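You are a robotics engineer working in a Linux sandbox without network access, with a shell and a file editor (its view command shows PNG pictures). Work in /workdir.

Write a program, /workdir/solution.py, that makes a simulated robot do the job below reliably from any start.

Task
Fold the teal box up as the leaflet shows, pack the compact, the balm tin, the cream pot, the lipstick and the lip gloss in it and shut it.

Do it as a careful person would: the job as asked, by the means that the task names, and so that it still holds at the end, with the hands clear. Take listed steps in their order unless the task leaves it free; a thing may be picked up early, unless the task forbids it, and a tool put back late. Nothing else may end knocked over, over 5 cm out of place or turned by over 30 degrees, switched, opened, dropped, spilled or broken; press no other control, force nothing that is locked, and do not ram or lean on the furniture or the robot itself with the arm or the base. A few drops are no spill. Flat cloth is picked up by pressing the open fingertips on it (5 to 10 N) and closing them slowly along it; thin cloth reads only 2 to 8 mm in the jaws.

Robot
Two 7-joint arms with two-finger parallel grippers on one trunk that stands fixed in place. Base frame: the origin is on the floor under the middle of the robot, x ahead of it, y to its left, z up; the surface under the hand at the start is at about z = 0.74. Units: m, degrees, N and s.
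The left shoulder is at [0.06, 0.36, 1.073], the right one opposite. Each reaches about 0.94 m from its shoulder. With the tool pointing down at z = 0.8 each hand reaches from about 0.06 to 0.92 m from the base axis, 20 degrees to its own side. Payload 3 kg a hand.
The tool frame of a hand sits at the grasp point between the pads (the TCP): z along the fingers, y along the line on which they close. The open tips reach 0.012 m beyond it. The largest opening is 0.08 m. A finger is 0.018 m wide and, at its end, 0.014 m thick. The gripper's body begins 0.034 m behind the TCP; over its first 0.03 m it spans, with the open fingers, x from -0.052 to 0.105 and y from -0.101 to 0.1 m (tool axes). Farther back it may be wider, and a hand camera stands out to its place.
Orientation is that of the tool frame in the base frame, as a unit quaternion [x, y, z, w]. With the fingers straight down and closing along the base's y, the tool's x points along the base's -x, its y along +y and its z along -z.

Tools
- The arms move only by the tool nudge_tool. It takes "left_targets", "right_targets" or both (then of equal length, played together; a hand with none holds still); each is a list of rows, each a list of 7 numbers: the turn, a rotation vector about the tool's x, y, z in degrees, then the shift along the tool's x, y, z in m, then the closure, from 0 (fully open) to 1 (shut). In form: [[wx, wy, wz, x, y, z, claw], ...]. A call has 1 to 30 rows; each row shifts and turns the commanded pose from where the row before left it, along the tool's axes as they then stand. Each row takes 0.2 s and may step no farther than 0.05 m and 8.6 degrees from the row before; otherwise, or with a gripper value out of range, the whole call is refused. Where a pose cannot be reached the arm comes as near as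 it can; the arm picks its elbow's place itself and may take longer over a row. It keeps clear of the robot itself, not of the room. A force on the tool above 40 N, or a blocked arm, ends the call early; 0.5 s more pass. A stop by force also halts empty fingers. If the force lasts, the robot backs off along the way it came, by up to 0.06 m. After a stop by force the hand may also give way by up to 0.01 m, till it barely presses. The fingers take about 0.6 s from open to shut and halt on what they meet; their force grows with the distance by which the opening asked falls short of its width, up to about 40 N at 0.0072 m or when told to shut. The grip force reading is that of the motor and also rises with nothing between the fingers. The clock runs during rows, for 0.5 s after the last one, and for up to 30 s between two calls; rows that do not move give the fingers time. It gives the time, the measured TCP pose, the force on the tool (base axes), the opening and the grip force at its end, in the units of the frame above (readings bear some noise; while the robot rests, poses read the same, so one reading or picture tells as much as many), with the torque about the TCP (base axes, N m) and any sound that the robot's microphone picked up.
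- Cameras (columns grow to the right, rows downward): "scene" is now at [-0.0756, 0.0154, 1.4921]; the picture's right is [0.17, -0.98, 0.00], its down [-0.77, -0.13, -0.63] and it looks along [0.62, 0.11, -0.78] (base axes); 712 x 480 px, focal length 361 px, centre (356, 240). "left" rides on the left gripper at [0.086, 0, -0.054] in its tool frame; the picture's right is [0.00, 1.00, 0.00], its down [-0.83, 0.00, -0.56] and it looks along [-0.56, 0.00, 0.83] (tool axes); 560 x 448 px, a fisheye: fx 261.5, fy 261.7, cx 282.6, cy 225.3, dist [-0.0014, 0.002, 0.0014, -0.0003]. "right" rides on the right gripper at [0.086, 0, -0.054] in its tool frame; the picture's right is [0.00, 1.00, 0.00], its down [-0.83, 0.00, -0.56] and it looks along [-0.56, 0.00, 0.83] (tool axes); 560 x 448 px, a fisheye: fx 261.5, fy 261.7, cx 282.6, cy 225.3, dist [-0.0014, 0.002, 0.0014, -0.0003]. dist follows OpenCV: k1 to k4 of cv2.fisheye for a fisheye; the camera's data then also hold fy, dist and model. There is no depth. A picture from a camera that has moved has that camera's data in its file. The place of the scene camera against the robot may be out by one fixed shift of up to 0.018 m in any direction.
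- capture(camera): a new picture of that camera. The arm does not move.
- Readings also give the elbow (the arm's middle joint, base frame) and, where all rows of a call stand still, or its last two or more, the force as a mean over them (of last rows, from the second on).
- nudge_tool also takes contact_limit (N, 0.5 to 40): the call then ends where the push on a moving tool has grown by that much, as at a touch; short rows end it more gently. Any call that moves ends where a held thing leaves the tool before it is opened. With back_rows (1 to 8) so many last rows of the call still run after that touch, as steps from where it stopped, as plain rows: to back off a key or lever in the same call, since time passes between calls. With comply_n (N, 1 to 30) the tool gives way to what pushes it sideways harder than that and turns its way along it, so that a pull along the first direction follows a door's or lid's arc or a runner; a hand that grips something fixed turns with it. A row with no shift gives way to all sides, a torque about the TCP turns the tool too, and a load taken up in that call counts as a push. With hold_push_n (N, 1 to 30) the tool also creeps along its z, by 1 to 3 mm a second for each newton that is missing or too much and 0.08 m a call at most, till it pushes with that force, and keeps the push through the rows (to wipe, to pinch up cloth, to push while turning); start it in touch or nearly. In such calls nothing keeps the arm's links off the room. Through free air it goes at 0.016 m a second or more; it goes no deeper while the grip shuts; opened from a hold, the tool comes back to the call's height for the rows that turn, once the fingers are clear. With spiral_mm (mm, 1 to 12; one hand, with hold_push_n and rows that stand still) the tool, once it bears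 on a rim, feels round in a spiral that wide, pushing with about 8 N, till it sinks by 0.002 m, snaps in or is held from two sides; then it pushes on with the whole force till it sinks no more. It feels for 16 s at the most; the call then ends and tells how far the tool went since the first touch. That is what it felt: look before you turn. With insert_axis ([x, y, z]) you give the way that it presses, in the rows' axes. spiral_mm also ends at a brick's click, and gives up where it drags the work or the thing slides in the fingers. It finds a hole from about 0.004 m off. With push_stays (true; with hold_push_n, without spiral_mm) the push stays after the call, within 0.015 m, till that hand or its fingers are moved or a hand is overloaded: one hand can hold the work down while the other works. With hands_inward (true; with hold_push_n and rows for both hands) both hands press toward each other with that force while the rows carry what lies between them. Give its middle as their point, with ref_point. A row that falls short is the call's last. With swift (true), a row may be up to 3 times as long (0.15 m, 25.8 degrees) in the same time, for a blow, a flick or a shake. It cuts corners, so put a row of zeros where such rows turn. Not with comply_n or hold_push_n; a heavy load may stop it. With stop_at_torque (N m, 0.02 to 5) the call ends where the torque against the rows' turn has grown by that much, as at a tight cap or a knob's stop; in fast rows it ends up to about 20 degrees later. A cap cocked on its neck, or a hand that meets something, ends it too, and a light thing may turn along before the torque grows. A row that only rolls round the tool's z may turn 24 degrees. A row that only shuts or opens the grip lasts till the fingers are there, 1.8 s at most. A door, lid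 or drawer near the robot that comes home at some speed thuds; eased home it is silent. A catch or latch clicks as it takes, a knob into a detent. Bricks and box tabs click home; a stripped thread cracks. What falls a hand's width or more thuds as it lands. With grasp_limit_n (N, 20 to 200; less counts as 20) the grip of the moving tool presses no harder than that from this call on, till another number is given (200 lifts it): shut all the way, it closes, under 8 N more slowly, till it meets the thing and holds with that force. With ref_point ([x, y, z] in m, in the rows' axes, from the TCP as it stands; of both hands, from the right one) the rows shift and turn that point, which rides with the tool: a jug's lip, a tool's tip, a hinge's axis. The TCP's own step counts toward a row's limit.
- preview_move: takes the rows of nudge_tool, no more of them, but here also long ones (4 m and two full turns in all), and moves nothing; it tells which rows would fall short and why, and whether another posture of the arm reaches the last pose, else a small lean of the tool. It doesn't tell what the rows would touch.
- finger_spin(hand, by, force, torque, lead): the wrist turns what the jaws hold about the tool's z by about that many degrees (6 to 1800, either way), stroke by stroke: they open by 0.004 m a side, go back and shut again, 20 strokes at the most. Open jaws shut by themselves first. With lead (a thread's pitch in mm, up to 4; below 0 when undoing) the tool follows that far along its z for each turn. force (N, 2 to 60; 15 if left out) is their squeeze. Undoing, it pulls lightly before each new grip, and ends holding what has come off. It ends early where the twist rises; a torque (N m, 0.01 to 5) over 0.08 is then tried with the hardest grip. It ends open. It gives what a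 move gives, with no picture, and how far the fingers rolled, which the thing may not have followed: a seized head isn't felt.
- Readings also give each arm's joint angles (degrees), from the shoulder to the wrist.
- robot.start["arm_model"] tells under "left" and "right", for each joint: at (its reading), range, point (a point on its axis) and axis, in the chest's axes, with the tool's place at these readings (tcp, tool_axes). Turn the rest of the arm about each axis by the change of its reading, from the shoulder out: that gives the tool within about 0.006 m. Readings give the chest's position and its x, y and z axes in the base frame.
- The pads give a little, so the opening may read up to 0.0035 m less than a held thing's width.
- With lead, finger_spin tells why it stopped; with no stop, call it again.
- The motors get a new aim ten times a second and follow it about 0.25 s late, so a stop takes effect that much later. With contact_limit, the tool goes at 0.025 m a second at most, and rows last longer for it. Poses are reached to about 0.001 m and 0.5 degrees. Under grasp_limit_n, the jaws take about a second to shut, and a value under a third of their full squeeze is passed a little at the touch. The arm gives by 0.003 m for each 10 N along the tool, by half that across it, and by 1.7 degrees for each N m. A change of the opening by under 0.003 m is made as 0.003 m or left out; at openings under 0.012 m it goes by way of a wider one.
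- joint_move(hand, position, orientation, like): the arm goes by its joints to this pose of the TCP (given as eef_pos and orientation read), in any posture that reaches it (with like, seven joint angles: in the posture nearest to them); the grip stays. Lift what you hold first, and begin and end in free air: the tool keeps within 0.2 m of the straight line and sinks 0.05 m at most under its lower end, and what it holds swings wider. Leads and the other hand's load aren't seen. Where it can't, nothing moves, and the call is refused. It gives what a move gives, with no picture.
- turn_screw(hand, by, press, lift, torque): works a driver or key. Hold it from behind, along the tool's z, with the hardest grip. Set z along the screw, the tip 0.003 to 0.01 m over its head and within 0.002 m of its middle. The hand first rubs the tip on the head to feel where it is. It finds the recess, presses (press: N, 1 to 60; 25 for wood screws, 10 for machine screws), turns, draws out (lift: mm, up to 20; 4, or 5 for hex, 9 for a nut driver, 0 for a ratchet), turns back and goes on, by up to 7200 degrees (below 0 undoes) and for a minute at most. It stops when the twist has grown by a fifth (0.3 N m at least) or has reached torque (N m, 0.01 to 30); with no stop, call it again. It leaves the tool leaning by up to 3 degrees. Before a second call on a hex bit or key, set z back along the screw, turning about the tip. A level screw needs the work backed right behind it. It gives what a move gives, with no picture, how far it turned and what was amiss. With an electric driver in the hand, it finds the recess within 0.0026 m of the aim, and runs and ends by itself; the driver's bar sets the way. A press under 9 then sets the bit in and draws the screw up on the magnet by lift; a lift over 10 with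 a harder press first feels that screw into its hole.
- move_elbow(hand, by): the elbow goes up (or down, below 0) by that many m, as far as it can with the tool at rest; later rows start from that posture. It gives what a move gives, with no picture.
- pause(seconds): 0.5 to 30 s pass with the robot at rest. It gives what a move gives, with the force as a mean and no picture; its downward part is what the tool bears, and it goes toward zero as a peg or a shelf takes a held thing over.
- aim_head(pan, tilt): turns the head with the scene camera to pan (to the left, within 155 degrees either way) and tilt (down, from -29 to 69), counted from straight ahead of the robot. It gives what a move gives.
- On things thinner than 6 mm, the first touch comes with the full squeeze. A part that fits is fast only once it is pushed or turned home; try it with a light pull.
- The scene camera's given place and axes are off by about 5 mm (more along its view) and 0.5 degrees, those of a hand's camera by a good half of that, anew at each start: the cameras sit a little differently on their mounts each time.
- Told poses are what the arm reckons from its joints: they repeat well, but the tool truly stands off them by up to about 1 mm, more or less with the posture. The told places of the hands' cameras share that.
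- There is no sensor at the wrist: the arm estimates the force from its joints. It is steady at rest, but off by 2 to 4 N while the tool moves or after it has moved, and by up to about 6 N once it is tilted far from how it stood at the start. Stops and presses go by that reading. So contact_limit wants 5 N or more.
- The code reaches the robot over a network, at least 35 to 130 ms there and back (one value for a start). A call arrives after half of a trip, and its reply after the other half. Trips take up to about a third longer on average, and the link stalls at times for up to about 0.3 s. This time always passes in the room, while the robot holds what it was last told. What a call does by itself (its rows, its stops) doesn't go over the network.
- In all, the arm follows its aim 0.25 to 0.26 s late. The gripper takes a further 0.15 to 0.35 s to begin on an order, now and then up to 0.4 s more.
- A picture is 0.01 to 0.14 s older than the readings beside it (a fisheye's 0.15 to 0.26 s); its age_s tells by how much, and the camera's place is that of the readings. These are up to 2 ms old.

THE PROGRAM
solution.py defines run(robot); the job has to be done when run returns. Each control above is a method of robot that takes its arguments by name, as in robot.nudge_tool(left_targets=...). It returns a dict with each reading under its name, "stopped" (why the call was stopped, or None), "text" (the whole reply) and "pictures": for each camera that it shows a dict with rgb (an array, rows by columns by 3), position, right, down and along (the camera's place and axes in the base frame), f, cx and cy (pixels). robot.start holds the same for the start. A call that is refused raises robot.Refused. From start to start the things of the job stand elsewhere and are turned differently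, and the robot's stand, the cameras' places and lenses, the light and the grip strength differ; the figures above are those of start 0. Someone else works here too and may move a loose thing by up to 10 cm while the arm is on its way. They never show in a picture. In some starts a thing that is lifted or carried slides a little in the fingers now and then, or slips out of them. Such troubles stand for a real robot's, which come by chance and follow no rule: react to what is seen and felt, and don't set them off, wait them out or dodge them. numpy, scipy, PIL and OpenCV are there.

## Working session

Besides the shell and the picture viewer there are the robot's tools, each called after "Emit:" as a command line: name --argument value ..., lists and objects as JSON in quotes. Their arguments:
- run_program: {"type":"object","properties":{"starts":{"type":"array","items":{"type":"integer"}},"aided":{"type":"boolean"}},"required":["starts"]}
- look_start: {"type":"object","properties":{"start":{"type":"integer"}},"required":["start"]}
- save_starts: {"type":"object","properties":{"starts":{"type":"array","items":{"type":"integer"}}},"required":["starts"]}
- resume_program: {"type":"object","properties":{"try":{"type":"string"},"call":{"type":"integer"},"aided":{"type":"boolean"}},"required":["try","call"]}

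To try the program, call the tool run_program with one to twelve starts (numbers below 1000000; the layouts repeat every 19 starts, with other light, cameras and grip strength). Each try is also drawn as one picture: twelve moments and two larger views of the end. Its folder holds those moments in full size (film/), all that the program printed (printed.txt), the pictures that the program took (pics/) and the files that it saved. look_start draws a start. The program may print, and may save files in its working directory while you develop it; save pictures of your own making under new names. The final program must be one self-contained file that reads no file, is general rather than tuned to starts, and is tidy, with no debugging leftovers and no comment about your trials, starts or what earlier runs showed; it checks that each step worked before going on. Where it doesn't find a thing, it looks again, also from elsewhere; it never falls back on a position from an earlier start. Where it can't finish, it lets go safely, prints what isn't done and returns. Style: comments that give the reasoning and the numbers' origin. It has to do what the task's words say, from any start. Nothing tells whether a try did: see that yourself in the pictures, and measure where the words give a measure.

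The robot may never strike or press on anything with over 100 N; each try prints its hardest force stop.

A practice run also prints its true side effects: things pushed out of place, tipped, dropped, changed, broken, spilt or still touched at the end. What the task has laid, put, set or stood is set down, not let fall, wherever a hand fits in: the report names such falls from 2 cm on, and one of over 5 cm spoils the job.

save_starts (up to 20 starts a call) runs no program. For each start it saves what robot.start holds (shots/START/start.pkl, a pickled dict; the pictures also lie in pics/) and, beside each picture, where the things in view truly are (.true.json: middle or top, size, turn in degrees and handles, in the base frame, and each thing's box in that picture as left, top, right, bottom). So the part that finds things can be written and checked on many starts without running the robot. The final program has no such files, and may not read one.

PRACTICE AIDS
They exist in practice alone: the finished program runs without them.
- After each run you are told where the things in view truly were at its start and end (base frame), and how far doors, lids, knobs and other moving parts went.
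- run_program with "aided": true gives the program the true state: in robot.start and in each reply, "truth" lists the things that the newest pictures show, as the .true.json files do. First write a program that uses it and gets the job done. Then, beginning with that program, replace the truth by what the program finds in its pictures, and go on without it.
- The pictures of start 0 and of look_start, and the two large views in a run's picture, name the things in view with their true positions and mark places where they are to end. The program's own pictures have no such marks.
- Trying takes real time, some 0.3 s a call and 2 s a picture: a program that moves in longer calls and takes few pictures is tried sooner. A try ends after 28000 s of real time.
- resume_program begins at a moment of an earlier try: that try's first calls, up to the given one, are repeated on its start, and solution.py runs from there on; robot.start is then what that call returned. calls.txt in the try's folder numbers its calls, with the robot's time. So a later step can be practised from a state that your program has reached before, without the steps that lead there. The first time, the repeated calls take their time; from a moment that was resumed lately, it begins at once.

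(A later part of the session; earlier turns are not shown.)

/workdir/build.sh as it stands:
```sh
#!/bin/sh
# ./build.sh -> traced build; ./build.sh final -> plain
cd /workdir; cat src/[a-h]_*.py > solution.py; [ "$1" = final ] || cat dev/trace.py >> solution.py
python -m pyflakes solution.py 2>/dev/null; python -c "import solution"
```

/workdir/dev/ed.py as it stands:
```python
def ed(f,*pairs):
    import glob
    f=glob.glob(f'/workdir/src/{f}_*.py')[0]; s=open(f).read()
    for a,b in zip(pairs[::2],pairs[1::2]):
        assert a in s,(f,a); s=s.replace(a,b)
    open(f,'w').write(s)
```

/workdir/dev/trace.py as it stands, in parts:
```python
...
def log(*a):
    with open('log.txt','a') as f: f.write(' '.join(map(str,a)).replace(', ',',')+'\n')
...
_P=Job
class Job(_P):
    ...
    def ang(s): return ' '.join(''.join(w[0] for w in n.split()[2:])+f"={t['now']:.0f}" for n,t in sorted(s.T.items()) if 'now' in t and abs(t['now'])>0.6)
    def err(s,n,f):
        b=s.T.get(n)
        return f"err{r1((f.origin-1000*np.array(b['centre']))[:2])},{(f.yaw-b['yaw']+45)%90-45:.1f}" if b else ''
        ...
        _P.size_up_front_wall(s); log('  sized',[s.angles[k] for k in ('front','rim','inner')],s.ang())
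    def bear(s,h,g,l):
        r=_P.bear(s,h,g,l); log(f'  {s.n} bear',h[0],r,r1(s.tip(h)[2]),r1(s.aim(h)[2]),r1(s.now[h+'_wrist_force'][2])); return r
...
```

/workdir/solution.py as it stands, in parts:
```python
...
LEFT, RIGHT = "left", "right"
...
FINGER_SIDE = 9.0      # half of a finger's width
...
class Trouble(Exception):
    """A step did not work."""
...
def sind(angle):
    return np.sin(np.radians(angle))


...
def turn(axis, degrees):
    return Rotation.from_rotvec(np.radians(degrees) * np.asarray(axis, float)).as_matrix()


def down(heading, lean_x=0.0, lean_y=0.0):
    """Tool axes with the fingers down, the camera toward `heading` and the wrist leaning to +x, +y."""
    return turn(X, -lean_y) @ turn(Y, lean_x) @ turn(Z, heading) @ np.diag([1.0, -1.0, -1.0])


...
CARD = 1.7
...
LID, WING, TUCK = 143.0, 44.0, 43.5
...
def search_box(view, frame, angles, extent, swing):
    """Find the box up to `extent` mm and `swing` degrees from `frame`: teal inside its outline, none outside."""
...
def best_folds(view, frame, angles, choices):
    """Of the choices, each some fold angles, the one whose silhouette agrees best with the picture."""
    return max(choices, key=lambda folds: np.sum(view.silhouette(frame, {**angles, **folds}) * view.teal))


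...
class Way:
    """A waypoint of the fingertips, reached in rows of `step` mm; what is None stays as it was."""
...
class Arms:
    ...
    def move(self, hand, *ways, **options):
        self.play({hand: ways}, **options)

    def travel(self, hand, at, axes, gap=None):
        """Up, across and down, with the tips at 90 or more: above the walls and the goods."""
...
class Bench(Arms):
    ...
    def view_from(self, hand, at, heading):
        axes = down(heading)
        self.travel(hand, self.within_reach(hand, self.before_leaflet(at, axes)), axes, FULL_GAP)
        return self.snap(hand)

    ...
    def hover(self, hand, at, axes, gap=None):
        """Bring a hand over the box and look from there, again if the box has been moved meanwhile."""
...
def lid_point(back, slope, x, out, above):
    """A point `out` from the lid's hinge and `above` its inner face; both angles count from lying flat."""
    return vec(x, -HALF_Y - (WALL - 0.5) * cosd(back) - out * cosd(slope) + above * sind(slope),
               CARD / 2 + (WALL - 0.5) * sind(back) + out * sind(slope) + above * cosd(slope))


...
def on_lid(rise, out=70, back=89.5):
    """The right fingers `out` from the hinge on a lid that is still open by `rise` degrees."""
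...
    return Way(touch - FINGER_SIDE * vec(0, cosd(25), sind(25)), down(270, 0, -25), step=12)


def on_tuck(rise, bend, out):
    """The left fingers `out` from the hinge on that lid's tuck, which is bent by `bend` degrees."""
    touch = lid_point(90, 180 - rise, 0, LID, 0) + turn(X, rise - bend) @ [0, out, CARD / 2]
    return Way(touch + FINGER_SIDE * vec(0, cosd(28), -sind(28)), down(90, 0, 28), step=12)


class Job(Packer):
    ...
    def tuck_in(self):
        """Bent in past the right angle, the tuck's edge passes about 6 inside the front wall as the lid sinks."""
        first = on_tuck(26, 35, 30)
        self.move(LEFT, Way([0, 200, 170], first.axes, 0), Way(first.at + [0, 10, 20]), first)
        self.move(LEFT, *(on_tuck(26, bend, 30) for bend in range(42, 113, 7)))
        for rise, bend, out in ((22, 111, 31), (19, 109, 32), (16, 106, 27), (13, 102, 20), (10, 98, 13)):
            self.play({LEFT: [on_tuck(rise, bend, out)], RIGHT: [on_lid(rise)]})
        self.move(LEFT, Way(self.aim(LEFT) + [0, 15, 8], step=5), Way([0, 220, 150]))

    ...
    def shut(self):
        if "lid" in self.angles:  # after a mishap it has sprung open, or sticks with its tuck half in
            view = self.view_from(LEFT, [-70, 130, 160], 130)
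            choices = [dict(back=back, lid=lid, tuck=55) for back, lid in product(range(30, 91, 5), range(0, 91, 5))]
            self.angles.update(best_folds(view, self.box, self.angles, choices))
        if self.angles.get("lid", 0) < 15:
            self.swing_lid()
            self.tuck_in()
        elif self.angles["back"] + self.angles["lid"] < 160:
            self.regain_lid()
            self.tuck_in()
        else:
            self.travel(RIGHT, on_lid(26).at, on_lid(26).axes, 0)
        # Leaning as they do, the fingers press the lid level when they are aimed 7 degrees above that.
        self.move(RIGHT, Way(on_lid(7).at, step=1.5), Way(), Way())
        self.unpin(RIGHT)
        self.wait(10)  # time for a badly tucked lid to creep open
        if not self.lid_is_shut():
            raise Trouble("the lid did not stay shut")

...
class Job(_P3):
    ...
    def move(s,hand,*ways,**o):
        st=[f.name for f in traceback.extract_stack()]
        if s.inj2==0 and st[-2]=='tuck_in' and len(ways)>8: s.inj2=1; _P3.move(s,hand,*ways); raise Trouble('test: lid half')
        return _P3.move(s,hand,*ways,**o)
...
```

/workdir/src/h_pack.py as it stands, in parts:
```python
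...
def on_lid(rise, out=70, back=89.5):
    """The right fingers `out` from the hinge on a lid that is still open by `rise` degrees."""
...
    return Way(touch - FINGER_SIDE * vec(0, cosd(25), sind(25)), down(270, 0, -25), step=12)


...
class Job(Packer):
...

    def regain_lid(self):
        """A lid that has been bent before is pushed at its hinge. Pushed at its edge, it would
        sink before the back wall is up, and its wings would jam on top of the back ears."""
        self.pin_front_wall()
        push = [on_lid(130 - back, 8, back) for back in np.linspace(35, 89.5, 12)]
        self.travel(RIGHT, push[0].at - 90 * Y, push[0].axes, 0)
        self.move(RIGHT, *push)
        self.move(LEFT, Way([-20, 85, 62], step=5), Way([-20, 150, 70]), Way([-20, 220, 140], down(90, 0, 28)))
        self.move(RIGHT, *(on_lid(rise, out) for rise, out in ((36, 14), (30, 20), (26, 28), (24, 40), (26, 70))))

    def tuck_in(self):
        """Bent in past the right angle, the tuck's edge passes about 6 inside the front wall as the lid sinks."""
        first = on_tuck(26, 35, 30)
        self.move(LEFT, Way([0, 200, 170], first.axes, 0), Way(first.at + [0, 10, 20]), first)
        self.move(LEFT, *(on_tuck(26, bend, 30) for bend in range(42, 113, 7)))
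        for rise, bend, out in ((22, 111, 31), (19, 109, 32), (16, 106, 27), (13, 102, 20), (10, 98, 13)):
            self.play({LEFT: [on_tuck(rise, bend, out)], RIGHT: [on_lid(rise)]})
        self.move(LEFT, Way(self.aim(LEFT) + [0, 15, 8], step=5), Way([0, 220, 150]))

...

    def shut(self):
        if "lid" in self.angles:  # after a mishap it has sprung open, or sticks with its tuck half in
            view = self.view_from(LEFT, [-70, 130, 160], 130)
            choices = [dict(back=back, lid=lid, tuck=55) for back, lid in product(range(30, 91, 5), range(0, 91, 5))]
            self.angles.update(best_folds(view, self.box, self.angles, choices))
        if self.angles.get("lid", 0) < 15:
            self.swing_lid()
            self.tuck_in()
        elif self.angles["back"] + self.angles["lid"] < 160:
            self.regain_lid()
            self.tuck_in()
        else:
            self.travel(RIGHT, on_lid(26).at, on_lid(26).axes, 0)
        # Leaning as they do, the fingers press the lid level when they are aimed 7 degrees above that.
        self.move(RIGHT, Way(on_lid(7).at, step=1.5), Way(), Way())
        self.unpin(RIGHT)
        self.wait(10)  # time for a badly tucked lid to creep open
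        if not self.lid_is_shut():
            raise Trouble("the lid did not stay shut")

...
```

```bash
cd /workdir && cat > /tmp/e.py <<'EOF'
s=open('src/h_pack.py').read()
a=s.index("    def regain_lid(self):"); b=s.index("    def tuck_in(self):")
s=s[:a]+'''    def regain_lid(self):
        """A lid that has been bent before is pushed at its hinge, with the left fingers as a stop for the box.

        Pushed at its edge it would sink before the back wall is up, and its wings would jam on the back ears.
        """
        self.hover(LEFT, [-20, 90, 140], down(90), 0)
        self.move(LEFT, Way([-20, 95, 90], down(90, 0, 40)), Way([-20, 95, 40], step=15), Way([-20, 83, 40], step=4))
        push = [on_lid(130 - back, 8, back) for back in np.linspace(35, 89.5, 12)]
        self.travel(RIGHT, push[0].at - 90 * Y, push[0].axes, 0)
        self.move(RIGHT, *push)
        self.move(RIGHT, *(on_lid(rise, out) for rise, out in ((36, 16), (30, 24), (26, 32), (26, 45), (28, 70))))
        self.move(LEFT, Way([-20, 130, 50], step=10), Way([-20, 220, 140], down(90, 0, 28)))
        self.move(RIGHT, on_lid(26))

'''+s[b:]
s=s.replace('''        if "lid" in self.angles:  # after a mishap it has sprung open, or sticks with its tuck half in
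            view = self.view_from(LEFT, [-70, 130, 160], 130)
            choices = [dict(back=back, lid=lid, tuck=55) for back, lid in product(range(30, 91, 5), range(0, 91, 5))]
            self.angles.update(best_folds(view, self.box, self.angles, choices))
''','''        if "lid" in self.angles:
            self.size_up_lid()
''').replace('''    def shut(self):
''','''    def size_up_lid(self):
        """After a mishap the lid has sprung open or sticks with its tuck half in, and the box may have slid."""
        view = self.view_from(LEFT, [-70, 130, 160], 130)
        choices = [dict(back=back, lid=lid, tuck=55) for back, lid in product(range(30, 91, 5), range(0, 91, 5))]
        for _ in range(2):
            self.angles.update(best_folds(view, self.box, self.angles, choices))
            self.box, _ = search_box(view, self.box, self.angles, 60, 12)

    def shut(self):
''')
open('src/h_pack.py','w').write(s)
t=open('dev/trace.py').read()
t=t.replace("    def bear(s,h,g,l):","    def size_up_lid(s):\n        _P.size_up_lid(s); log('  sized',[s.angles[k] for k in ('back','lid')],s.err('teal box',s.box),s.ang())\n    def bear(s,h,g,l):")
open('dev/trace.py','w').write(t)
EOF
python /tmp/e.py
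cat > dev/inject.py <<'EOF'
_P3=Job
class Job(_P3):
    inj2=0; carried=None
    def tuck_in(s):
        s.inj2+=1
        if s.inj2==1: return s.move(RIGHT,*map(on_lid,(22,18,14,10)))
        _P3.tuck_in(s)
        if s.inj2==2: raise Trouble('test: half in')
EOF
./build.sh && cat dev/inject.py >> solution.py && python -c "import solution"
```

```text
(no output)
```

Emit:
resume_program --try "047_start5" --call 590 --aided true

```text
start 5: the program ran to its end; ended at 1330 s after 113 calls; force stops 1, the hardest at 62 N; side effects: none; picture: runs/051_start5/film.png
truly, at the start (base frame, m): teal box middle [0.391, -0.217, 0.749], turned -178.0 degrees; compact middle [0.508, 0.03, 0.757], turned -12.0 degrees; teal box inside top [0.391, -0.218, 0.75], turned -178.0 degrees; balm tin middle [0.376, 0.055, 0.757], turned 154.0 degrees; cream pot middle [0.461, 0.179, 0.76], turned 104.0 degrees; lipstick middle [0.615, 0.192, 0.755], turned -66.0 degrees; lip gloss middle [0.302, 0.18, 0.757], turned 71.0 degrees; teal t-shirt middle [0.747, 0.318, 0.784], its own corners (two of the hem, then the upper outer ends) [[0.653, 0.31, 0.744], [0.757, 0.337, 0.742], [0.666, 0.189, 0.752], [0.678, 0.378, 0.741]], the middle of its top edge [0.857, 0.286, 0.744], 12% lying open; teal box left back ear middle [0.522, -0.311, 0.749], turned to 0.0 degrees (shut 90.0, open 0.0); teal box left side middle [0.518, -0.211, 0.749], turned to 0.0 degrees (shut 90.0, open 0.0); flat box leaflet middle [0.777, -0.137, 0.873], turned -75.0 degrees; teal box left lid wing middle [0.517, -0.413, 0.749], turned to 0.0 degrees (shut 90.0, open 0.0); kit board middle [0.43, -0.205, 0.744], turned -90.0 degrees; teal box left front ear middle [0.513, -0.11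, 0.749], turned to -0.0 degrees (shut 90.0, open 0.0); teal box back wall middle [0.395, -0.317, 0.749], turned to -0.0 degrees (shut 90.0, open 0.0); teal box lid middle [0.399, -0.414, 0.749], turned to 0.0 degrees (shut 90.0, open 0.0)
truly, at the end (base frame, m): teal box middle [0.393, -0.237, 0.749], turned -178.0 degrees; compact middle [0.428, -0.214, 0.759], turned -84.0 degrees; teal box inside top [0.393, -0.238, 0.75], turned -178.0 degrees; balm tin middle [0.448, -0.273, 0.759], turned 120.0 degrees; cream pot middle [0.348, -0.207, 0.762], turned 31.0 degrees; lipstick middle [0.341, -0.269, 0.76], turned -97.0 degrees; lip gloss middle [0.39, -0.258, 0.759], turned 94.0 degrees; teal box lid flap middle [0.391, -0.192, 0.892], turned to 53.8 degrees (shut 90.0, open 0.0); teal box wall top middle [0.39, -0.165, 0.801], turned to 88.1 degrees (shut 90.0, open 0.0); teal box front wall middle [0.39, -0.162, 0.775], turned to 89.5 degrees (shut 90.0, open 0.0); teal box right lid wing middle [0.3, -0.253, 0.836], turned to 101.6 degrees (shut 90.0, open 0.0); teal box back wall middle [0.395, -0.315, 0.775], turned to 82.5 degrees (shut 90.0, open 0.0); teal box left back ear middle [0.469, -0.307, 0.775], turned to 89.2 degrees (shut 90.0, open 0.0); teal box lid middle [0.394, -0.266, 0.849], turned to 55.1 degrees (shut 90.0, open 0.0); teal box right side middle [0.291, -0.241, 0.775], turned to 89.2 degrees (shut 90.0, open 0.0); kit board middle [0.431, -0.206, 0.744], turned -90.0 degrees
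truly, parts that move: teal box left back ear turns from 90 (shut) to 0 (open) degrees: 0 at the start, 0 to 98.6 on the way, 89.2 at the end; teal box left side turns from 90 (shut) to 0 (open) degrees: 0 at the start, 0 to 89.1 on the way, 89.1 at the end; teal box left lid wing turns from 90 (shut) to 0 (open) degrees: 0 at the start, 0 to 101.4 on the way, 101.3 at the end; teal box left front ear turns from 90 (shut) to 0 (open) degrees: -0 at the start, -0 to -0 on the way, -0 at the end; teal box back wall turns from 90 (shut) to 0 (open) degrees: -0 at the start, -0 to 90.7 on the way, 82.5 at the end; teal box lid turns from 90 (shut) to 0 (open) degrees: 0 at the start, -0.3 to 89.1 on the way, 55.1 at the end; teal box right back ear turns from 90 (shut) to 0 (open) degrees: 85.6 at the start, 85.6 to 96.3 on the way, 89.2 at the end; teal box lid flap turns from 90 (shut) to 0 (open) degrees: 52.8 at the start, 26.9 to 88.9 on the way, 53.8 at the end
Mishap: the lid did not stay shut.
Mishap: test: half in.
Mishap: the lid did not stay shut.
Mishap: stopped in row 1 (right hand): the force on the tool passed its limit at 62 N (the readings are from after the stop); the commanded pose is now the measured one.
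Not done: shutting the lid.
```

```bash
cd /workdir && cat runs/051_start5/log.txt | sed -E 's/ (fw|iw|lbe|lfe|ls|rbe|rfe|rs|wt|llw|rlw)=[0-9-]+//g; s/ q [0-9-]+ [0-9-]+ [0-9-]+//' | grep -v -E "^ +~.*\] ?$" | cut -c1-150
```

```text
  593 fit q1.00 d[-0.5,-0.7],-0.1 err[-0.6,0.5],0.5 pin_front_wall
    ~ 594 l [-20.7,70.6,57.0] 0.0 [-2,1,3] bw=35
  595 bear l True 56.9 54.0 8.8
    ~ 597 r [9.6,-90.4,174.4] 0.0 [1,-1,-1] l=6
    ~ 598 r [9.0,-20.2,160.6] 0.0 [3,-1,1] l=29
    ~ 599 l [-19.5,219.6,140.5] 0.0 [-1,0,0] bw=90
    ~ 600 r [9.6,-20.7,80.8] 0.0 [2,2,2] bw=86 l=69 lf=52
    ~ 601 r [9.6,-14.5,62.1] 0.0 [-1,2,2] bw=89 l=86
    ~ 602 r [9.5,-14.1,59.8] 0.0 [0,1,6] l=88 lf=35
    ~ 603 r [9.2,-13.5,72.7] 0.0 [2,-1,-2] bw=90 l=74 lf=42
    ~ 604 r [50.2,-330.5,190.4] 0.0 [1,0,0] l=47
    ~ 607 r [10.1,-130.2,149.6] 79.8 [3,-1,2] bw=48
  611 angle lid 2
FAIL 611 Trouble('the lid did not stay shut') [('shut',1410)] bw=48 l=47 lf=42
  sized [50,40] err[-1.2,-0.1],0.3 bw=48 l=47 lf=42
  622 fit q1.00 d[0.4,0.2],0.3 err[-0.8,0.2],0.6 regain_lid
    ~ 625 r [9.9,-77.8,55.0] 0.0 [1,0,1] bw=89 l=53
    ~ 626 r [11.0,-25.8,83.9] 0.0 [3,-12,4] bw=91 l=55 lf=41
    ~ 627 l [-19.6,219.9,139.6] 0.0 [-2,-1,0] bw=86 l=64 lf=42
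    ~ 628 r [10.0,-20.9,80.4] 0.0 [-1,-1,2] l=66
    ~ 629 l [-0.5,91.6,107.1] 0.0 [-1,1,3] bw=85 l=67 lf=51
    ~ 630 l [-0.1,65.6,81.1] 0.0 [1,2,1] bw=86 l=72 lf=89
    ~ 631 l [0.1,68.1,71.6] 0.0 [-1,1,2] l=76 lf=86
    ~ 634 l [-0.0,74.2,60.6] 0.0 [-1,0,1] bw=88 l=84 lf=54
    ~ 635 l [0.1,75.7,60.5] 0.0 [-1,0,1] bw=89 l=87 lf=45
    ~ 636 l [-0.1,219.8,150.0] 0.0 [-1,-1,1] bw=88 l=88 lf=42
FAIL 636 Trouble('test: half in') [('shut',1402),('tuck_in',1561)] bw=88 l=88 lf=42
    ~ 637 l [-0.0,266.5,182.7] 0.0 [-1,-1,1] bw=82 l=53
  sized [80,55] err[-1.6,0.3],0.4 bw=82 l=53 lf=42
  647 fit q0.95 d[0.7,0.2],0.2 err[-0.9,0.5],0.6 regain_lid
    ~ 650 r [10.5,-77.6,54.9] 0.0 [1,0,1] bw=89 l=55
    ~ 651 r [10.4,-26.3,83.6] 0.0 [3,-14,3] bw=91 lf=41
    ~ 652 l [-20.4,219.7,140.1] 0.0 [-1,0,2] bw=85 l=66 lf=42
    ~ 653 r [10.0,-20.7,80.0] 0.0 [1,1,2] l=67
    ~ 654 l [-0.0,92.0,107.2] 0.0 [0,1,2] lf=48
    ~ 655 l [-0.5,65.2,80.8] 0.0 [-1,1,2] bw=86 l=72 lf=88
    ~ 656 l [0.0,68.0,71.4] 0.0 [-2,2,2] l=76 lf=84
    ~ 657 l [0.5,70.9,62.7] 0.0 [1,3,2] bw=87 l=79 lf=79
    ~ 658 l [-0.0,72.0,60.5] 0.0 [-1,2,0] l=82 lf=70
    ~ 659 l [0.0,73.5,60.3] 0.0 [-1,-1,1] bw=88 l=85 lf=54
    ~ 660 l [0.3,75.5,60.2] 0.0 [-1,0,1] l=88 lf=45
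    ~ 661 l [0.6,219.1,150.9] 0.0 [-2,0,2] lf=42
    ~ 662 r [10.3,-14.2,59.9] 0.0 [1,0,8] l=89 lf=27
    ~ 663 r [10.1,-14.4,72.7] 0.0 [1,0,1] bw=89 l=78 lf=42
    ~ 664 r [50.2,-330.6,190.1] 0.0 [2,1,0] l=56
    ~ 667 r [9.9,-130.3,149.9] 80.0 [2,0,0] bw=83
  671 angle lid 46
FAIL 671 Trouble('the lid did not stay shut') [('shut',1410)] bw=83 l=56 lf=42
  sized [70,70] err[11.9,0.2],-0.2 bw=83 l=56 lf=42
  682 fit q0.90 d[-12.0,0.5],0.3 err[-0.2,0.3],0.1 regain_lid
  685 fit q0.89 d[-0.3,0.1],0.0 err[-0.4,0.4],0.2 regain_lid
    ~ 688 r [10.1,-77.9,54.5] 0.0 [2,-2,2] bw=89
    ~ 689 r [10.5,-25.5,84.7] 0.0 [1,-14,4] bw=91 l=55 lf=41
    ~ 690 l [-19.3,219.4,140.0] 0.0 [-1,0,1] bw=85 l=66 lf=42
    ~ 691 r [10.3,-20.7,79.9] 0.0 [0,0,2] l=68
    ~ 692 l [0.4,91.4,106.4] 0.0 [-2,0,2] lf=47
    ~ 693 l [-0.3,65.1,81.1] 0.0 [-1,0,1] bw=86 l=72 lf=89
    ~ 694 l [0.1,67.4,71.0] 0.0 [-1,1,3] l=76 lf=86
    ~ 695 l [0.1,70.5,63.8] 0.0 [-1,6,3] lf=85
   ! 697 stopped in row 1 (right hand): force passed its limit at 62 N (the readings are from after the stop) [-0.2,72.6,61.1] [9.6,-18.3,74.8]
    ~ 697 l [-0.2,72.6,61.1] 0.0 [0,0,0] bw=87 l=77 lf=80
FAIL 697 Halted('stopped in row 1 (right hand): the force on the tool passed its limit at 62 N (the readings are from after the s [('shut',1402),('tuc
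GAVEUP 697 1320s shut bw=87 l=77 lf=80
    ~ 699 l [0.3,120.2,94.5] 0.0 [-1,0,1] bw=82 l=55 lf=54
DONE 703 1330s recover bw=82 l=55 lf=54
```

```bash
cd /workdir && cat > /tmp/e.py <<'EOF'
exec(open('dev/ed.py').read())
ed('h','''    touch = lid_point(back, 180 - rise, 10, out, -CARD / 2)
''','''    heel = 2 * FINGER_SIDE * sind(max(25 - rise, 0))  # on a lid flatter than their end, the rear corner bears
    touch = lid_point(back, 180 - rise, 10, out, -CARD / 2 - heel)
''','''    touch = lid_point(90, 180 - rise, 0, LID, 0) + turn(X, rise - bend) @ [0, out, CARD / 2]
''','''    hinge = lid_point(87, 180 - rise, 0, LID, 0)  # its spring keeps the back wall 3 degrees short of upright
    touch = hinge + turn(X, rise - bend) @ [0, out, CARD / 2]
''','''        """Bent in past the right angle, the tuck's edge passes about 6 inside the front wall as the lid sinks."""
        first = on_tuck(26, 35, 30)
''','''        """Bent in past the right angle, the tuck's edge passes about 7 inside the front wall as the lid sinks.

        The fingers push as near to that edge as the wall's rim lets them: a harder push would slide the box.
        """
        first = on_tuck(26, 35, 32)
''','''on_tuck(26, bend, 30) for bend in range(42, 113, 7)))''','''on_tuck(26, bend, np.interp(bend, [56, 90], [32, 39])) for bend in range(42, 106, 7)))''',
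'''((22, 111, 31), (19, 109, 32), (16, 106, 27), (13, 102, 20), (10, 98, 13))''','''((23, 106, 39), (20, 106, 36), (17, 106, 29), (14, 104, 22), (10, 98, 13))''',
'''        # Leaning as they do, the fingers press the lid level when they are aimed 7 degrees above that.
        self.move(RIGHT, Way(on_lid(7).at''','''        self.move(RIGHT, Way(on_lid(0.8).at''')
EOF
python /tmp/e.py
cat > dev/inject.py <<'EOF'
_P3=Job
class Job(_P3):
    inj2=0; carried=None
    def tuck_in(s):
        s.inj2+=1
        if s.inj2==1: return s.move(RIGHT,*map(on_lid,(22,18,14,10)))
        _P3.tuck_in(s); log('   box',s.err('teal box',s.box))
        if s.inj2==2: raise Trouble('test: half in')
EOF
./build.sh && cat dev/inject.py >> solution.py && python -c "import solution"
```

```text
(no output)
```

Emit:
resume_program --try "047_start5" --call 590 --aided true

```text
start 5: the program ran to its end; ended at 1355 s after 121 calls; force stops 0; side effects: none; picture: runs/052_start5/film.png
truly, at the start (base frame, m): teal box middle [0.391, -0.217, 0.749], turned -178.0 degrees; compact middle [0.508, 0.03, 0.757], turned -12.0 degrees; teal box inside top [0.391, -0.218, 0.75], turned -178.0 degrees; balm tin middle [0.376, 0.055, 0.757], turned 154.0 degrees; cream pot middle [0.461, 0.179, 0.76], turned 104.0 degrees; lipstick middle [0.615, 0.192, 0.755], turned -66.0 degrees; lip gloss middle [0.302, 0.18, 0.757], turned 71.0 degrees; teal t-shirt middle [0.747, 0.318, 0.784], its own corners (two of the hem, then the upper outer ends) [[0.653, 0.31, 0.744], [0.757, 0.337, 0.742], [0.666, 0.189, 0.752], [0.678, 0.378, 0.741]], the middle of its top edge [0.857, 0.286, 0.744], 12% lying open; teal box left back ear middle [0.522, -0.311, 0.749], turned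 to 0.0 degrees (shut 90.0, open 0.0); teal box left side middle [0.518, -0.211, 0.749], turned to 0.0 degrees (shut 90.0, open 0.0); flat box leaflet middle [0.777, -0.137, 0.873], turned -75.0 degrees; teal box left lid wing middle [0.517, -0.413, 0.749], turned to 0.0 degrees (shut 90.0, open 0.0); kit board middle [0.43, -0.205, 0.744], turned -90.0 degrees; teal box left front ear middle [0.513, -0.11, 0.749], turned to -0.0 degrees (shut 90.0, open 0.0); teal box back wall middle [0.395, -0.317, 0.749], turned to -0.0 degrees (shut 90.0, open 0.0); teal box lid middle [0.399, -0.414, 0.749], turned to 0.0 degrees (shut 90.0, open 0.0)
truly, at the end (base frame, m): teal box middle [0.391, -0.251, 0.749], turned -176.0 degrees; compact middle [0.424, -0.22, 0.759], turned -83.0 degrees; teal box inside top [0.391, -0.252, 0.75], turned -176.0 degrees; balm tin middle [0.446, -0.278, 0.759], turned 121.0 degrees; cream pot middle [0.345, -0.218, 0.762], turned 32.0 degrees; lipstick middle [0.339, -0.277, 0.76], turned -96.0 degrees; lip gloss middle [0.387, -0.266, 0.759], turned 96.0 degrees; teal box lid flap middle [0.388, -0.207, 0.898], turned to 42.0 degrees (shut 90.0, open 0.0); teal box wall top middle [0.386, -0.179, 0.801], turned to 88.1 degrees (shut 90.0, open 0.0); teal box front wall middle [0.386, -0.176, 0.775], turned to 89.5 degrees (shut 90.0, open 0.0); teal box back wall middle [0.396, -0.329, 0.775], turned to 82.2 degrees (shut 90.0, open 0.0); teal box left back ear middle [0.469, -0.319, 0.775], turned to 89.1 degrees (shut 90.0, open 0.0); teal box right lid wing middle [0.298, -0.271, 0.837], turned to 101.6 degrees (shut 90.0, open 0.0); teal box lid middle [0.393, -0.281, 0.849], turned to 54.5 degrees (shut 90.0, open 0.0); kit board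 middle [0.431, -0.206, 0.744], turned -90.0 degrees; teal box right back ear middle [0.322, -0.328, 0.775], turned to 89.1 degrees (shut 90.0, open 0.0)
truly, parts that move: teal box left back ear turns from 90 (shut) to 0 (open) degrees: 0 at the start, 0 to 102.7 on the way, 89.1 at the end; teal box left side turns from 90 (shut) to 0 (open) degrees: 0 at the start, 0 to 89.1 on the way, 89.1 at the end; teal box left lid wing turns from 90 (shut) to 0 (open) degrees: 0 at the start, 0 to 101.4 on the way, 101.4 at the end; teal box left front ear turns from 90 (shut) to 0 (open) degrees: -0 at the start, -0 to -0 on the way, -0 at the end; teal box back wall turns from 90 (shut) to 0 (open) degrees: -0 at the start, -0 to 90.8 on the way, 82.2 at the end; teal box lid turns from 90 (shut) to 0 (open) degrees: 0 at the start, -0.3 to 89 on the way, 54.5 at the end; teal box right back ear turns from 90 (shut) to 0 (open) degrees: 85.6 at the start, 85.6 to 100.7 on the way, 89.1 at the end; teal box lid flap turns from 90 (shut) to 0 (open) degrees: 52.8 at the start, 26.5 to 78.9 on the way, 42 at the end
Mishap: the lid did not stay shut.
Mishap: test: half in.
Mishap: the lid did not stay shut.
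Mishap: the lid did not stay shut.
Not done: shutting the lid.
```

```bash
cd /workdir && awk '/FAIL/{p=1} p' runs/052_start5/log.txt | sed -E 's/ (fw|iw|lbe|lfe|ls|rbe|rfe|rs|wt|llw|rlw)=[0-9-]+//g; s/ q [0-9-]+ [0-9-]+ [0-9-]+//' | grep -v -E "^ +~.*\] ?$" | cut -c1-150
```

```text
FAIL 611 Trouble('the lid did not stay shut') [('shut',1414)] bw=48 l=47 lf=42
  sized [50,40] err[-1.3,-0.3],0.3 bw=48 l=47 lf=42
  622 fit q1.00 d[0.8,0.6],0.3 err[-0.6,0.3],0.5 regain_lid
    ~ 625 r [10.1,-77.6,54.9] 0.0 [1,-2,1] bw=89 l=56
    ~ 626 r [10.9,-25.8,83.5] 0.0 [3,-12,2] bw=91 l=55 lf=41
    ~ 627 l [-19.9,220.0,139.3] 0.0 [-2,0,0] bw=86 l=65 lf=42
    ~ 628 r [10.0,-20.4,80.2] 0.0 [2,0,3] l=67
    ~ 629 l [-0.1,91.3,106.4] 0.0 [-2,0,2] bw=85 lf=51
    ~ 630 l [-0.5,68.3,72.8] 0.0 [-1,1,1] bw=86 l=74 lf=79
    ~ 631 l [-0.2,68.1,65.3] 0.0 [0,1,2] l=77 lf=78
    ~ 632 l [-0.0,68.5,61.1] 0.0 [-1,-1,1] bw=87 l=78
    ~ 633 l [-0.2,69.1,60.8] 0.0 [-1,0,0] l=80 lf=74
    ~ 634 l [0.2,70.1,61.3] 0.0 [0,-1,1] l=83 lf=59
    ~ 635 l [0.2,72.4,60.0] 0.0 [-1,0,1] bw=88 l=84 lf=54
    ~ 636 l [0.1,220.1,150.0] 0.0 [-1,-1,0] l=85
   box err[0.4,12.3],-0.5
FAIL 636 Trouble('test: half in') [('shut',1407),('tuck_in',1565)] bw=88 l=85 lf=54
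    ~ 637 l [0.4,266.0,182.1] 0.0 [0,-1,2] bw=80 l=51 lf=53
    ~ 640 r [50.1,-330.1,189.6] 0.0 [2,1,0] bw=49 l=49
  sized [55,35] err[-0.2,0.1],-0.3 bw=49 l=49 lf=53
  647 fit q1.00 d[0.2,0.2],0.1 err[0.1,0.3],-0.2 regain_lid
    ~ 650 r [10.1,-77.7,54.8] 0.0 [2,-1,2] bw=89 l=55
    ~ 651 r [11.6,-27.3,84.4] 0.0 [2,-17,4] bw=91 l=53 lf=56
    ~ 652 l [-20.0,220.2,139.2] 0.0 [-3,-1,0] bw=86 l=64 lf=42
    ~ 653 r [10.3,-20.7,80.5] 0.0 [2,0,0] bw=85 l=66
    ~ 654 l [-0.2,90.7,106.7] 0.0 [-1,1,1] l=67 lf=52
    ~ 655 l [0.4,68.3,72.9] 0.0 [-2,2,2] bw=86 l=75 lf=78
    ~ 656 l [-0.2,68.0,65.3] 0.0 [0,1,2] bw=87 l=77 lf=77
    ~ 657 l [-0.3,68.4,61.4] 0.0 [-1,1,2] l=79
    ~ 658 l [-0.4,68.8,61.1] 0.0 [-2,2,1] l=80 lf=73
    ~ 659 l [0.1,70.2,60.6] 0.0 [-2,0,1] l=83 lf=60
    ~ 660 l [0.2,73.0,60.2] 0.0 [0,0,2] bw=88 l=84 lf=54
    ~ 661 l [-0.4,220.5,149.5] 0.0 [-2,0,1] l=85
   box err[-0.9,13.3],-1.2
    ~ 662 r [9.9,-13.2,60.0] 0.0 [0,1,7] bw=90 l=88 lf=27
    ~ 663 r [9.5,-13.7,73.2] 0.0 [0,2,-1] l=77 lf=42
    ~ 664 r [49.9,-330.4,190.3] 0.0 [4,0,-1] l=53
    ~ 667 r [9.7,-130.1,149.7] 80.0 [0,0,0] bw=82
  671 angle lid 42
FAIL 671 Trouble('the lid did not stay shut') [('shut',1414)] bw=82 l=53 lf=42
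  sized [75,60] err[-1.6,0.3],-0.3 bw=82 l=53 lf=42
  682 fit q0.95 d[0.8,0.4],0.3 err[-0.8,0.8],-0.0 regain_lid
    ~ 685 r [10.5,-77.8,54.9] 0.0 [0,-1,1] bw=89 l=54
    ~ 686 r [10.5,-25.8,84.1] 0.0 [1,-9,5] bw=91 l=55
    ~ 687 l [-20.2,219.9,140.1] 0.0 [-1,-1,2] bw=85 l=66
    ~ 688 r [10.3,-20.5,80.0] 0.0 [2,1,3] l=67
    ~ 689 l [-0.2,90.6,106.3] 0.0 [0,0,1] lf=49
    ~ 690 l [0.1,67.7,72.3] 0.0 [-1,1,2] bw=86 l=74 lf=77
    ~ 691 l [0.4,68.0,65.4] 0.0 [-1,1,2] l=77 lf=78
    ~ 692 l [0.4,68.4,61.2] 0.0 [-1,1,3] bw=87 l=78
    ~ 693 l [0.3,68.6,61.1] 0.0 [-1,1,2] l=80 lf=74
    ~ 694 l [0.1,70.0,61.1] 0.0 [-1,0,2] l=82 lf=61
    ~ 695 l [-0.2,73.2,60.3] 0.0 [-2,-1,2] bw=88 l=85 lf=54
   box err[0.2,12.8],-1.0
    ~ 697 r [10.2,-13.8,60.1] 0.0 [0,1,7] bw=89 l=89 lf=26
    ~ 698 r [10.3,-13.3,72.3] 0.0 [1,0,0] bw=88 l=79 lf=42
    ~ 699 r [49.9,-330.1,190.3] 0.0 [2,0,-1] l=54
    ~ 702 r [10.1,-129.4,149.8] 80.0 [0,-1,2] bw=82
  706 angle lid 46
FAIL 706 Trouble('the lid did not stay shut') [('shut',1414)] bw=82 l=54 lf=42
GAVEUP 706 1343s shut bw=82 l=54 lf=42
DONE 711 1355s recover bw=82 l=54 lf=42
```

```bash
cd /workdir && cat > /tmp/e.py <<'EOF'
exec(open('dev/ed.py').read())
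ed('h','''        The fingers push as near to that edge as the wall's rim lets them: a harder push would slide the box.
''','''        The fingers keep rubbing toward the tuck's hinge. That presses the lid up against
        the right hand, whose friction is what keeps the box from sliding off.
''','on_tuck(26, 35, 32)','on_tuck(26, 35, 36)','np.interp(bend, [56, 90], [32, 39])','np.interp(bend, [56, 105], [36, 27])',
'((23, 106, 39), (20, 106, 36), (17, 106, 29), (14, 104, 22), (10, 98, 13))','((23, 107, 26), (20, 107, 25), (17, 107, 24), (14, 104, 21), (10, 98, 13))',
'''        self.move(RIGHT, *(on_lid(rise, out) for rise, out in ((36, 16), (30, 24), (26, 32), (26, 45), (28, 70))))
        self.move(LEFT, Way([-20, 130, 50], step=10), Way([-20, 220, 140], down(90, 0, 28)))
        self.move(RIGHT, on_lid(26))
''','''        # The fingers slide out along the lid and a little back, which takes their pull off the box.
        self.move(RIGHT, on_lid(36, 16), on_lid(30, 24), on_lid(26, 32), on_lid(26, 80), on_lid(26))
        self.move(LEFT, Way([-20, 130, 50], step=10), Way([-20, 220, 140], down(90, 0, 28)))
''')
EOF
python /tmp/e.py
./build.sh && cat dev/inject.py >> solution.py && python -c "import solution"
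```

```text
(no output)
```

Emit:
resume_program --try "047_start5" --call 590 --aided true

```text
start 5: the program ran to its end; ended at 1256 s after 69 calls; force stops 0; side effects: none; picture: runs/053_start5/film.png
truly, at the start (base frame, m): teal box middle [0.391, -0.217, 0.749], turned -178.0 degrees; compact middle [0.508, 0.03, 0.757], turned -12.0 degrees; teal box inside top [0.391, -0.218, 0.75], turned -178.0 degrees; balm tin middle [0.376, 0.055, 0.757], turned 154.0 degrees; cream pot middle [0.461, 0.179, 0.76], turned 104.0 degrees; lipstick middle [0.615, 0.192, 0.755], turned -66.0 degrees; lip gloss middle [0.302, 0.18, 0.757], turned 71.0 degrees; teal t-shirt middle [0.747, 0.318, 0.784], its own corners (two of the hem, then the upper outer ends) [[0.653, 0.31, 0.744], [0.757, 0.337, 0.742], [0.666, 0.189, 0.752], [0.678, 0.378, 0.741]], the middle of its top edge [0.857, 0.286, 0.744], 12% lying open; teal box left back ear middle [0.522, -0.311, 0.749], turned to 0.0 degrees (shut 90.0, open 0.0); teal box left side middle [0.518, -0.211, 0.749], turned to 0.0 degrees (shut 90.0, open 0.0); flat box leaflet middle [0.777, -0.137, 0.873], turned -75.0 degrees; teal box left lid wing middle [0.517, -0.413, 0.749], turned to 0.0 degrees (shut 90.0, open 0.0); kit board middle [0.43, -0.205, 0.744], turned -90.0 degrees; teal box left front ear middle [0.513, -0.11, 0.749], turned to -0.0 degrees (shut 90.0, open 0.0); teal box back wall middle [0.395, -0.317, 0.749], turned to -0.0 degrees (shut 90.0, open 0.0); teal box lid middle [0.399, -0.414, 0.749], turned to 0.0 degrees (shut 90.0, open 0.0)
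truly, at the end (base frame, m): teal box middle [0.393, -0.215, 0.749], turned -177.0 degrees; teal box wall top middle [0.39, -0.142, 0.801], turned to 88.1 degrees (shut 90.0, open 0.0); teal box front wall middle [0.389, -0.14, 0.775], turned to 89.5 degrees (shut 90.0, open 0.0); teal box lid flap middle [0.39, -0.149, 0.779], turned to 88.0 degrees (shut 90.0, open 0.0); teal box inner wall middle [0.39, -0.145, 0.776], turned to 91.1 degrees (shut 90.0, open 0.0); teal box lid middle [0.393, -0.22, 0.801], turned to 91.9 degrees (shut 90.0, open 0.0); teal box back wall middle [0.397, -0.29, 0.775], turned to 88.1 degrees (shut 90.0, open 0.0); teal box right lid wing middle [0.3, -0.221, 0.781], turned to 101.6 degrees (shut 90.0, open 0.0); teal box right side middle [0.292, -0.22, 0.775], turned to 89.2 degrees (shut 90.0, open 0.0); kit board middle [0.431, -0.206, 0.744], turned -90.0 degrees; teal box right back ear middle [0.323, -0.291, 0.775], turned to 89.5 degrees (shut 90.0, open 0.0); teal box left side middle [0.494, -0.21, 0.775], turned to 89.2 degrees (shut 90.0, open 0.0)
truly, parts that move: teal box left back ear turns from 90 (shut) to 0 (open) degrees: 0 at the start, 0 to 93.4 on the way, 89.4 at the end; teal box left side turns from 90 (shut) to 0 (open) degrees: 0 at the start, 0 to 89.2 on the way, 89.2 at the end; teal box left lid wing turns from 90 (shut) to 0 (open) degrees: 0 at the start, 0 to 101.4 on the way, 101.3 at the end; teal box left front ear turns from 90 (shut) to 0 (open) degrees: -0 at the start, -0 to -0 on the way, -0 at the end; teal box back wall turns from 90 (shut) to 0 (open) degrees: -0 at the start, -0 to 90.6 on the way, 88.1 at the end; teal box lid turns from 90 (shut) to 0 (open) degrees: 0 at the start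, -0.3 to 91.9 on the way, 91.9 at the end; teal box right back ear turns from 90 (shut) to 0 (open) degrees: 85.6 at the start, 85.6 to 90 on the way, 89.5 at the end; teal box lid flap turns from 90 (shut) to 0 (open) degrees: 52.8 at the start, 6.9 to 102.9 on the way, 88 at the end
Mishap: the lid did not stay shut.
Mishap: test: half in.
The box is folded, packed and shut.
```

```bash
cd /workdir && awk '/FAIL/{p=1} p' runs/053_start5/log.txt | sed -E 's/ (fw|iw|lbe|lfe|ls|rbe|rfe|rs|wt|llw|rlw)=[0-9-]+//g; s/ q [0-9-]+ [0-9-]+ [0-9-]+//' | grep -v -E "^ +~.*\] ?$" | cut -c1-150 | head -n 50
```

```text
FAIL 611 Trouble('the lid did not stay shut') [('shut',1415)] bw=48 l=47 lf=42
  sized [50,40] err[-1.4,-0.7],0.3 bw=48 l=47 lf=42
  622 fit q1.00 d[0.9,0.6],0.3 err[-0.5,-0.0],0.6 regain_lid
    ~ 625 r [10.2,-77.5,54.7] 0.0 [0,-2,2] bw=90 l=53
    ~ 626 r [10.2,-21.1,80.4] 0.0 [2,-3,2] bw=91 l=62 lf=7
    ~ 627 l [-20.3,220.1,139.4] 0.0 [-1,0,0] bw=87 l=68 lf=26
    ~ 628 l [-0.1,94.5,105.8] 0.0 [-2,1,2] bw=86 l=69 lf=39
    ~ 629 l [-0.7,65.7,84.4] 0.0 [-1,3,2] l=70 lf=102
    ~ 630 l [-0.4,66.5,78.8] 0.0 [0,3,3] l=72 lf=103
    ~ 631 l [0.1,68.0,71.7] 0.0 [0,2,1] l=75 lf=102
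    ~ 632 l [-0.1,68.8,65.9] 0.0 [-1,1,0] bw=87 l=78 lf=103
    ~ 633 l [-0.3,70.9,62.1] 0.0 [-1,2,3] l=80 lf=98
    ~ 634 l [-0.1,73.0,60.0] 0.0 [-1,-1,1] l=84 lf=93
   box err[-1.5,1.0],-2.4
FAIL 635 Trouble('test: half in') [('shut',1408),('tuck_in',1566)] bw=87 l=84 lf=93
  sized [85,90] err[12.8,0.5],-0.5 bw=87 l=84 lf=93
    ~ 645 r [9.9,-13.1,57.6] 0.0 [1,2,1] bw=88 l=92 lf=88
  654 angle lid 94
DONE 654 1249s shut bw=88 l=92 lf=88
DONE 659 1256s recover bw=88 l=92 lf=88
```

```bash
cd /workdir && cat > /tmp/e.py <<'EOF'
exec(open('dev/ed.py').read())
ed('h','''on_lid(26, 32), on_lid(26, 80), on_lid(26))
        self.move(LEFT, Way([-20, 130, 50], step=10), Way([-20, 220, 140], down(90, 0, 28)))
''','''on_lid(26, 32), on_lid(30, 80), on_lid(29))
        self.move(LEFT, Way([-20, 130, 50], step=10), Way([-20, 220, 140], down(90, 0, 28)))
        self.move(RIGHT, on_lid(26))
''')
EOF
python /tmp/e.py; ./build.sh
```

```text
(no output)
```

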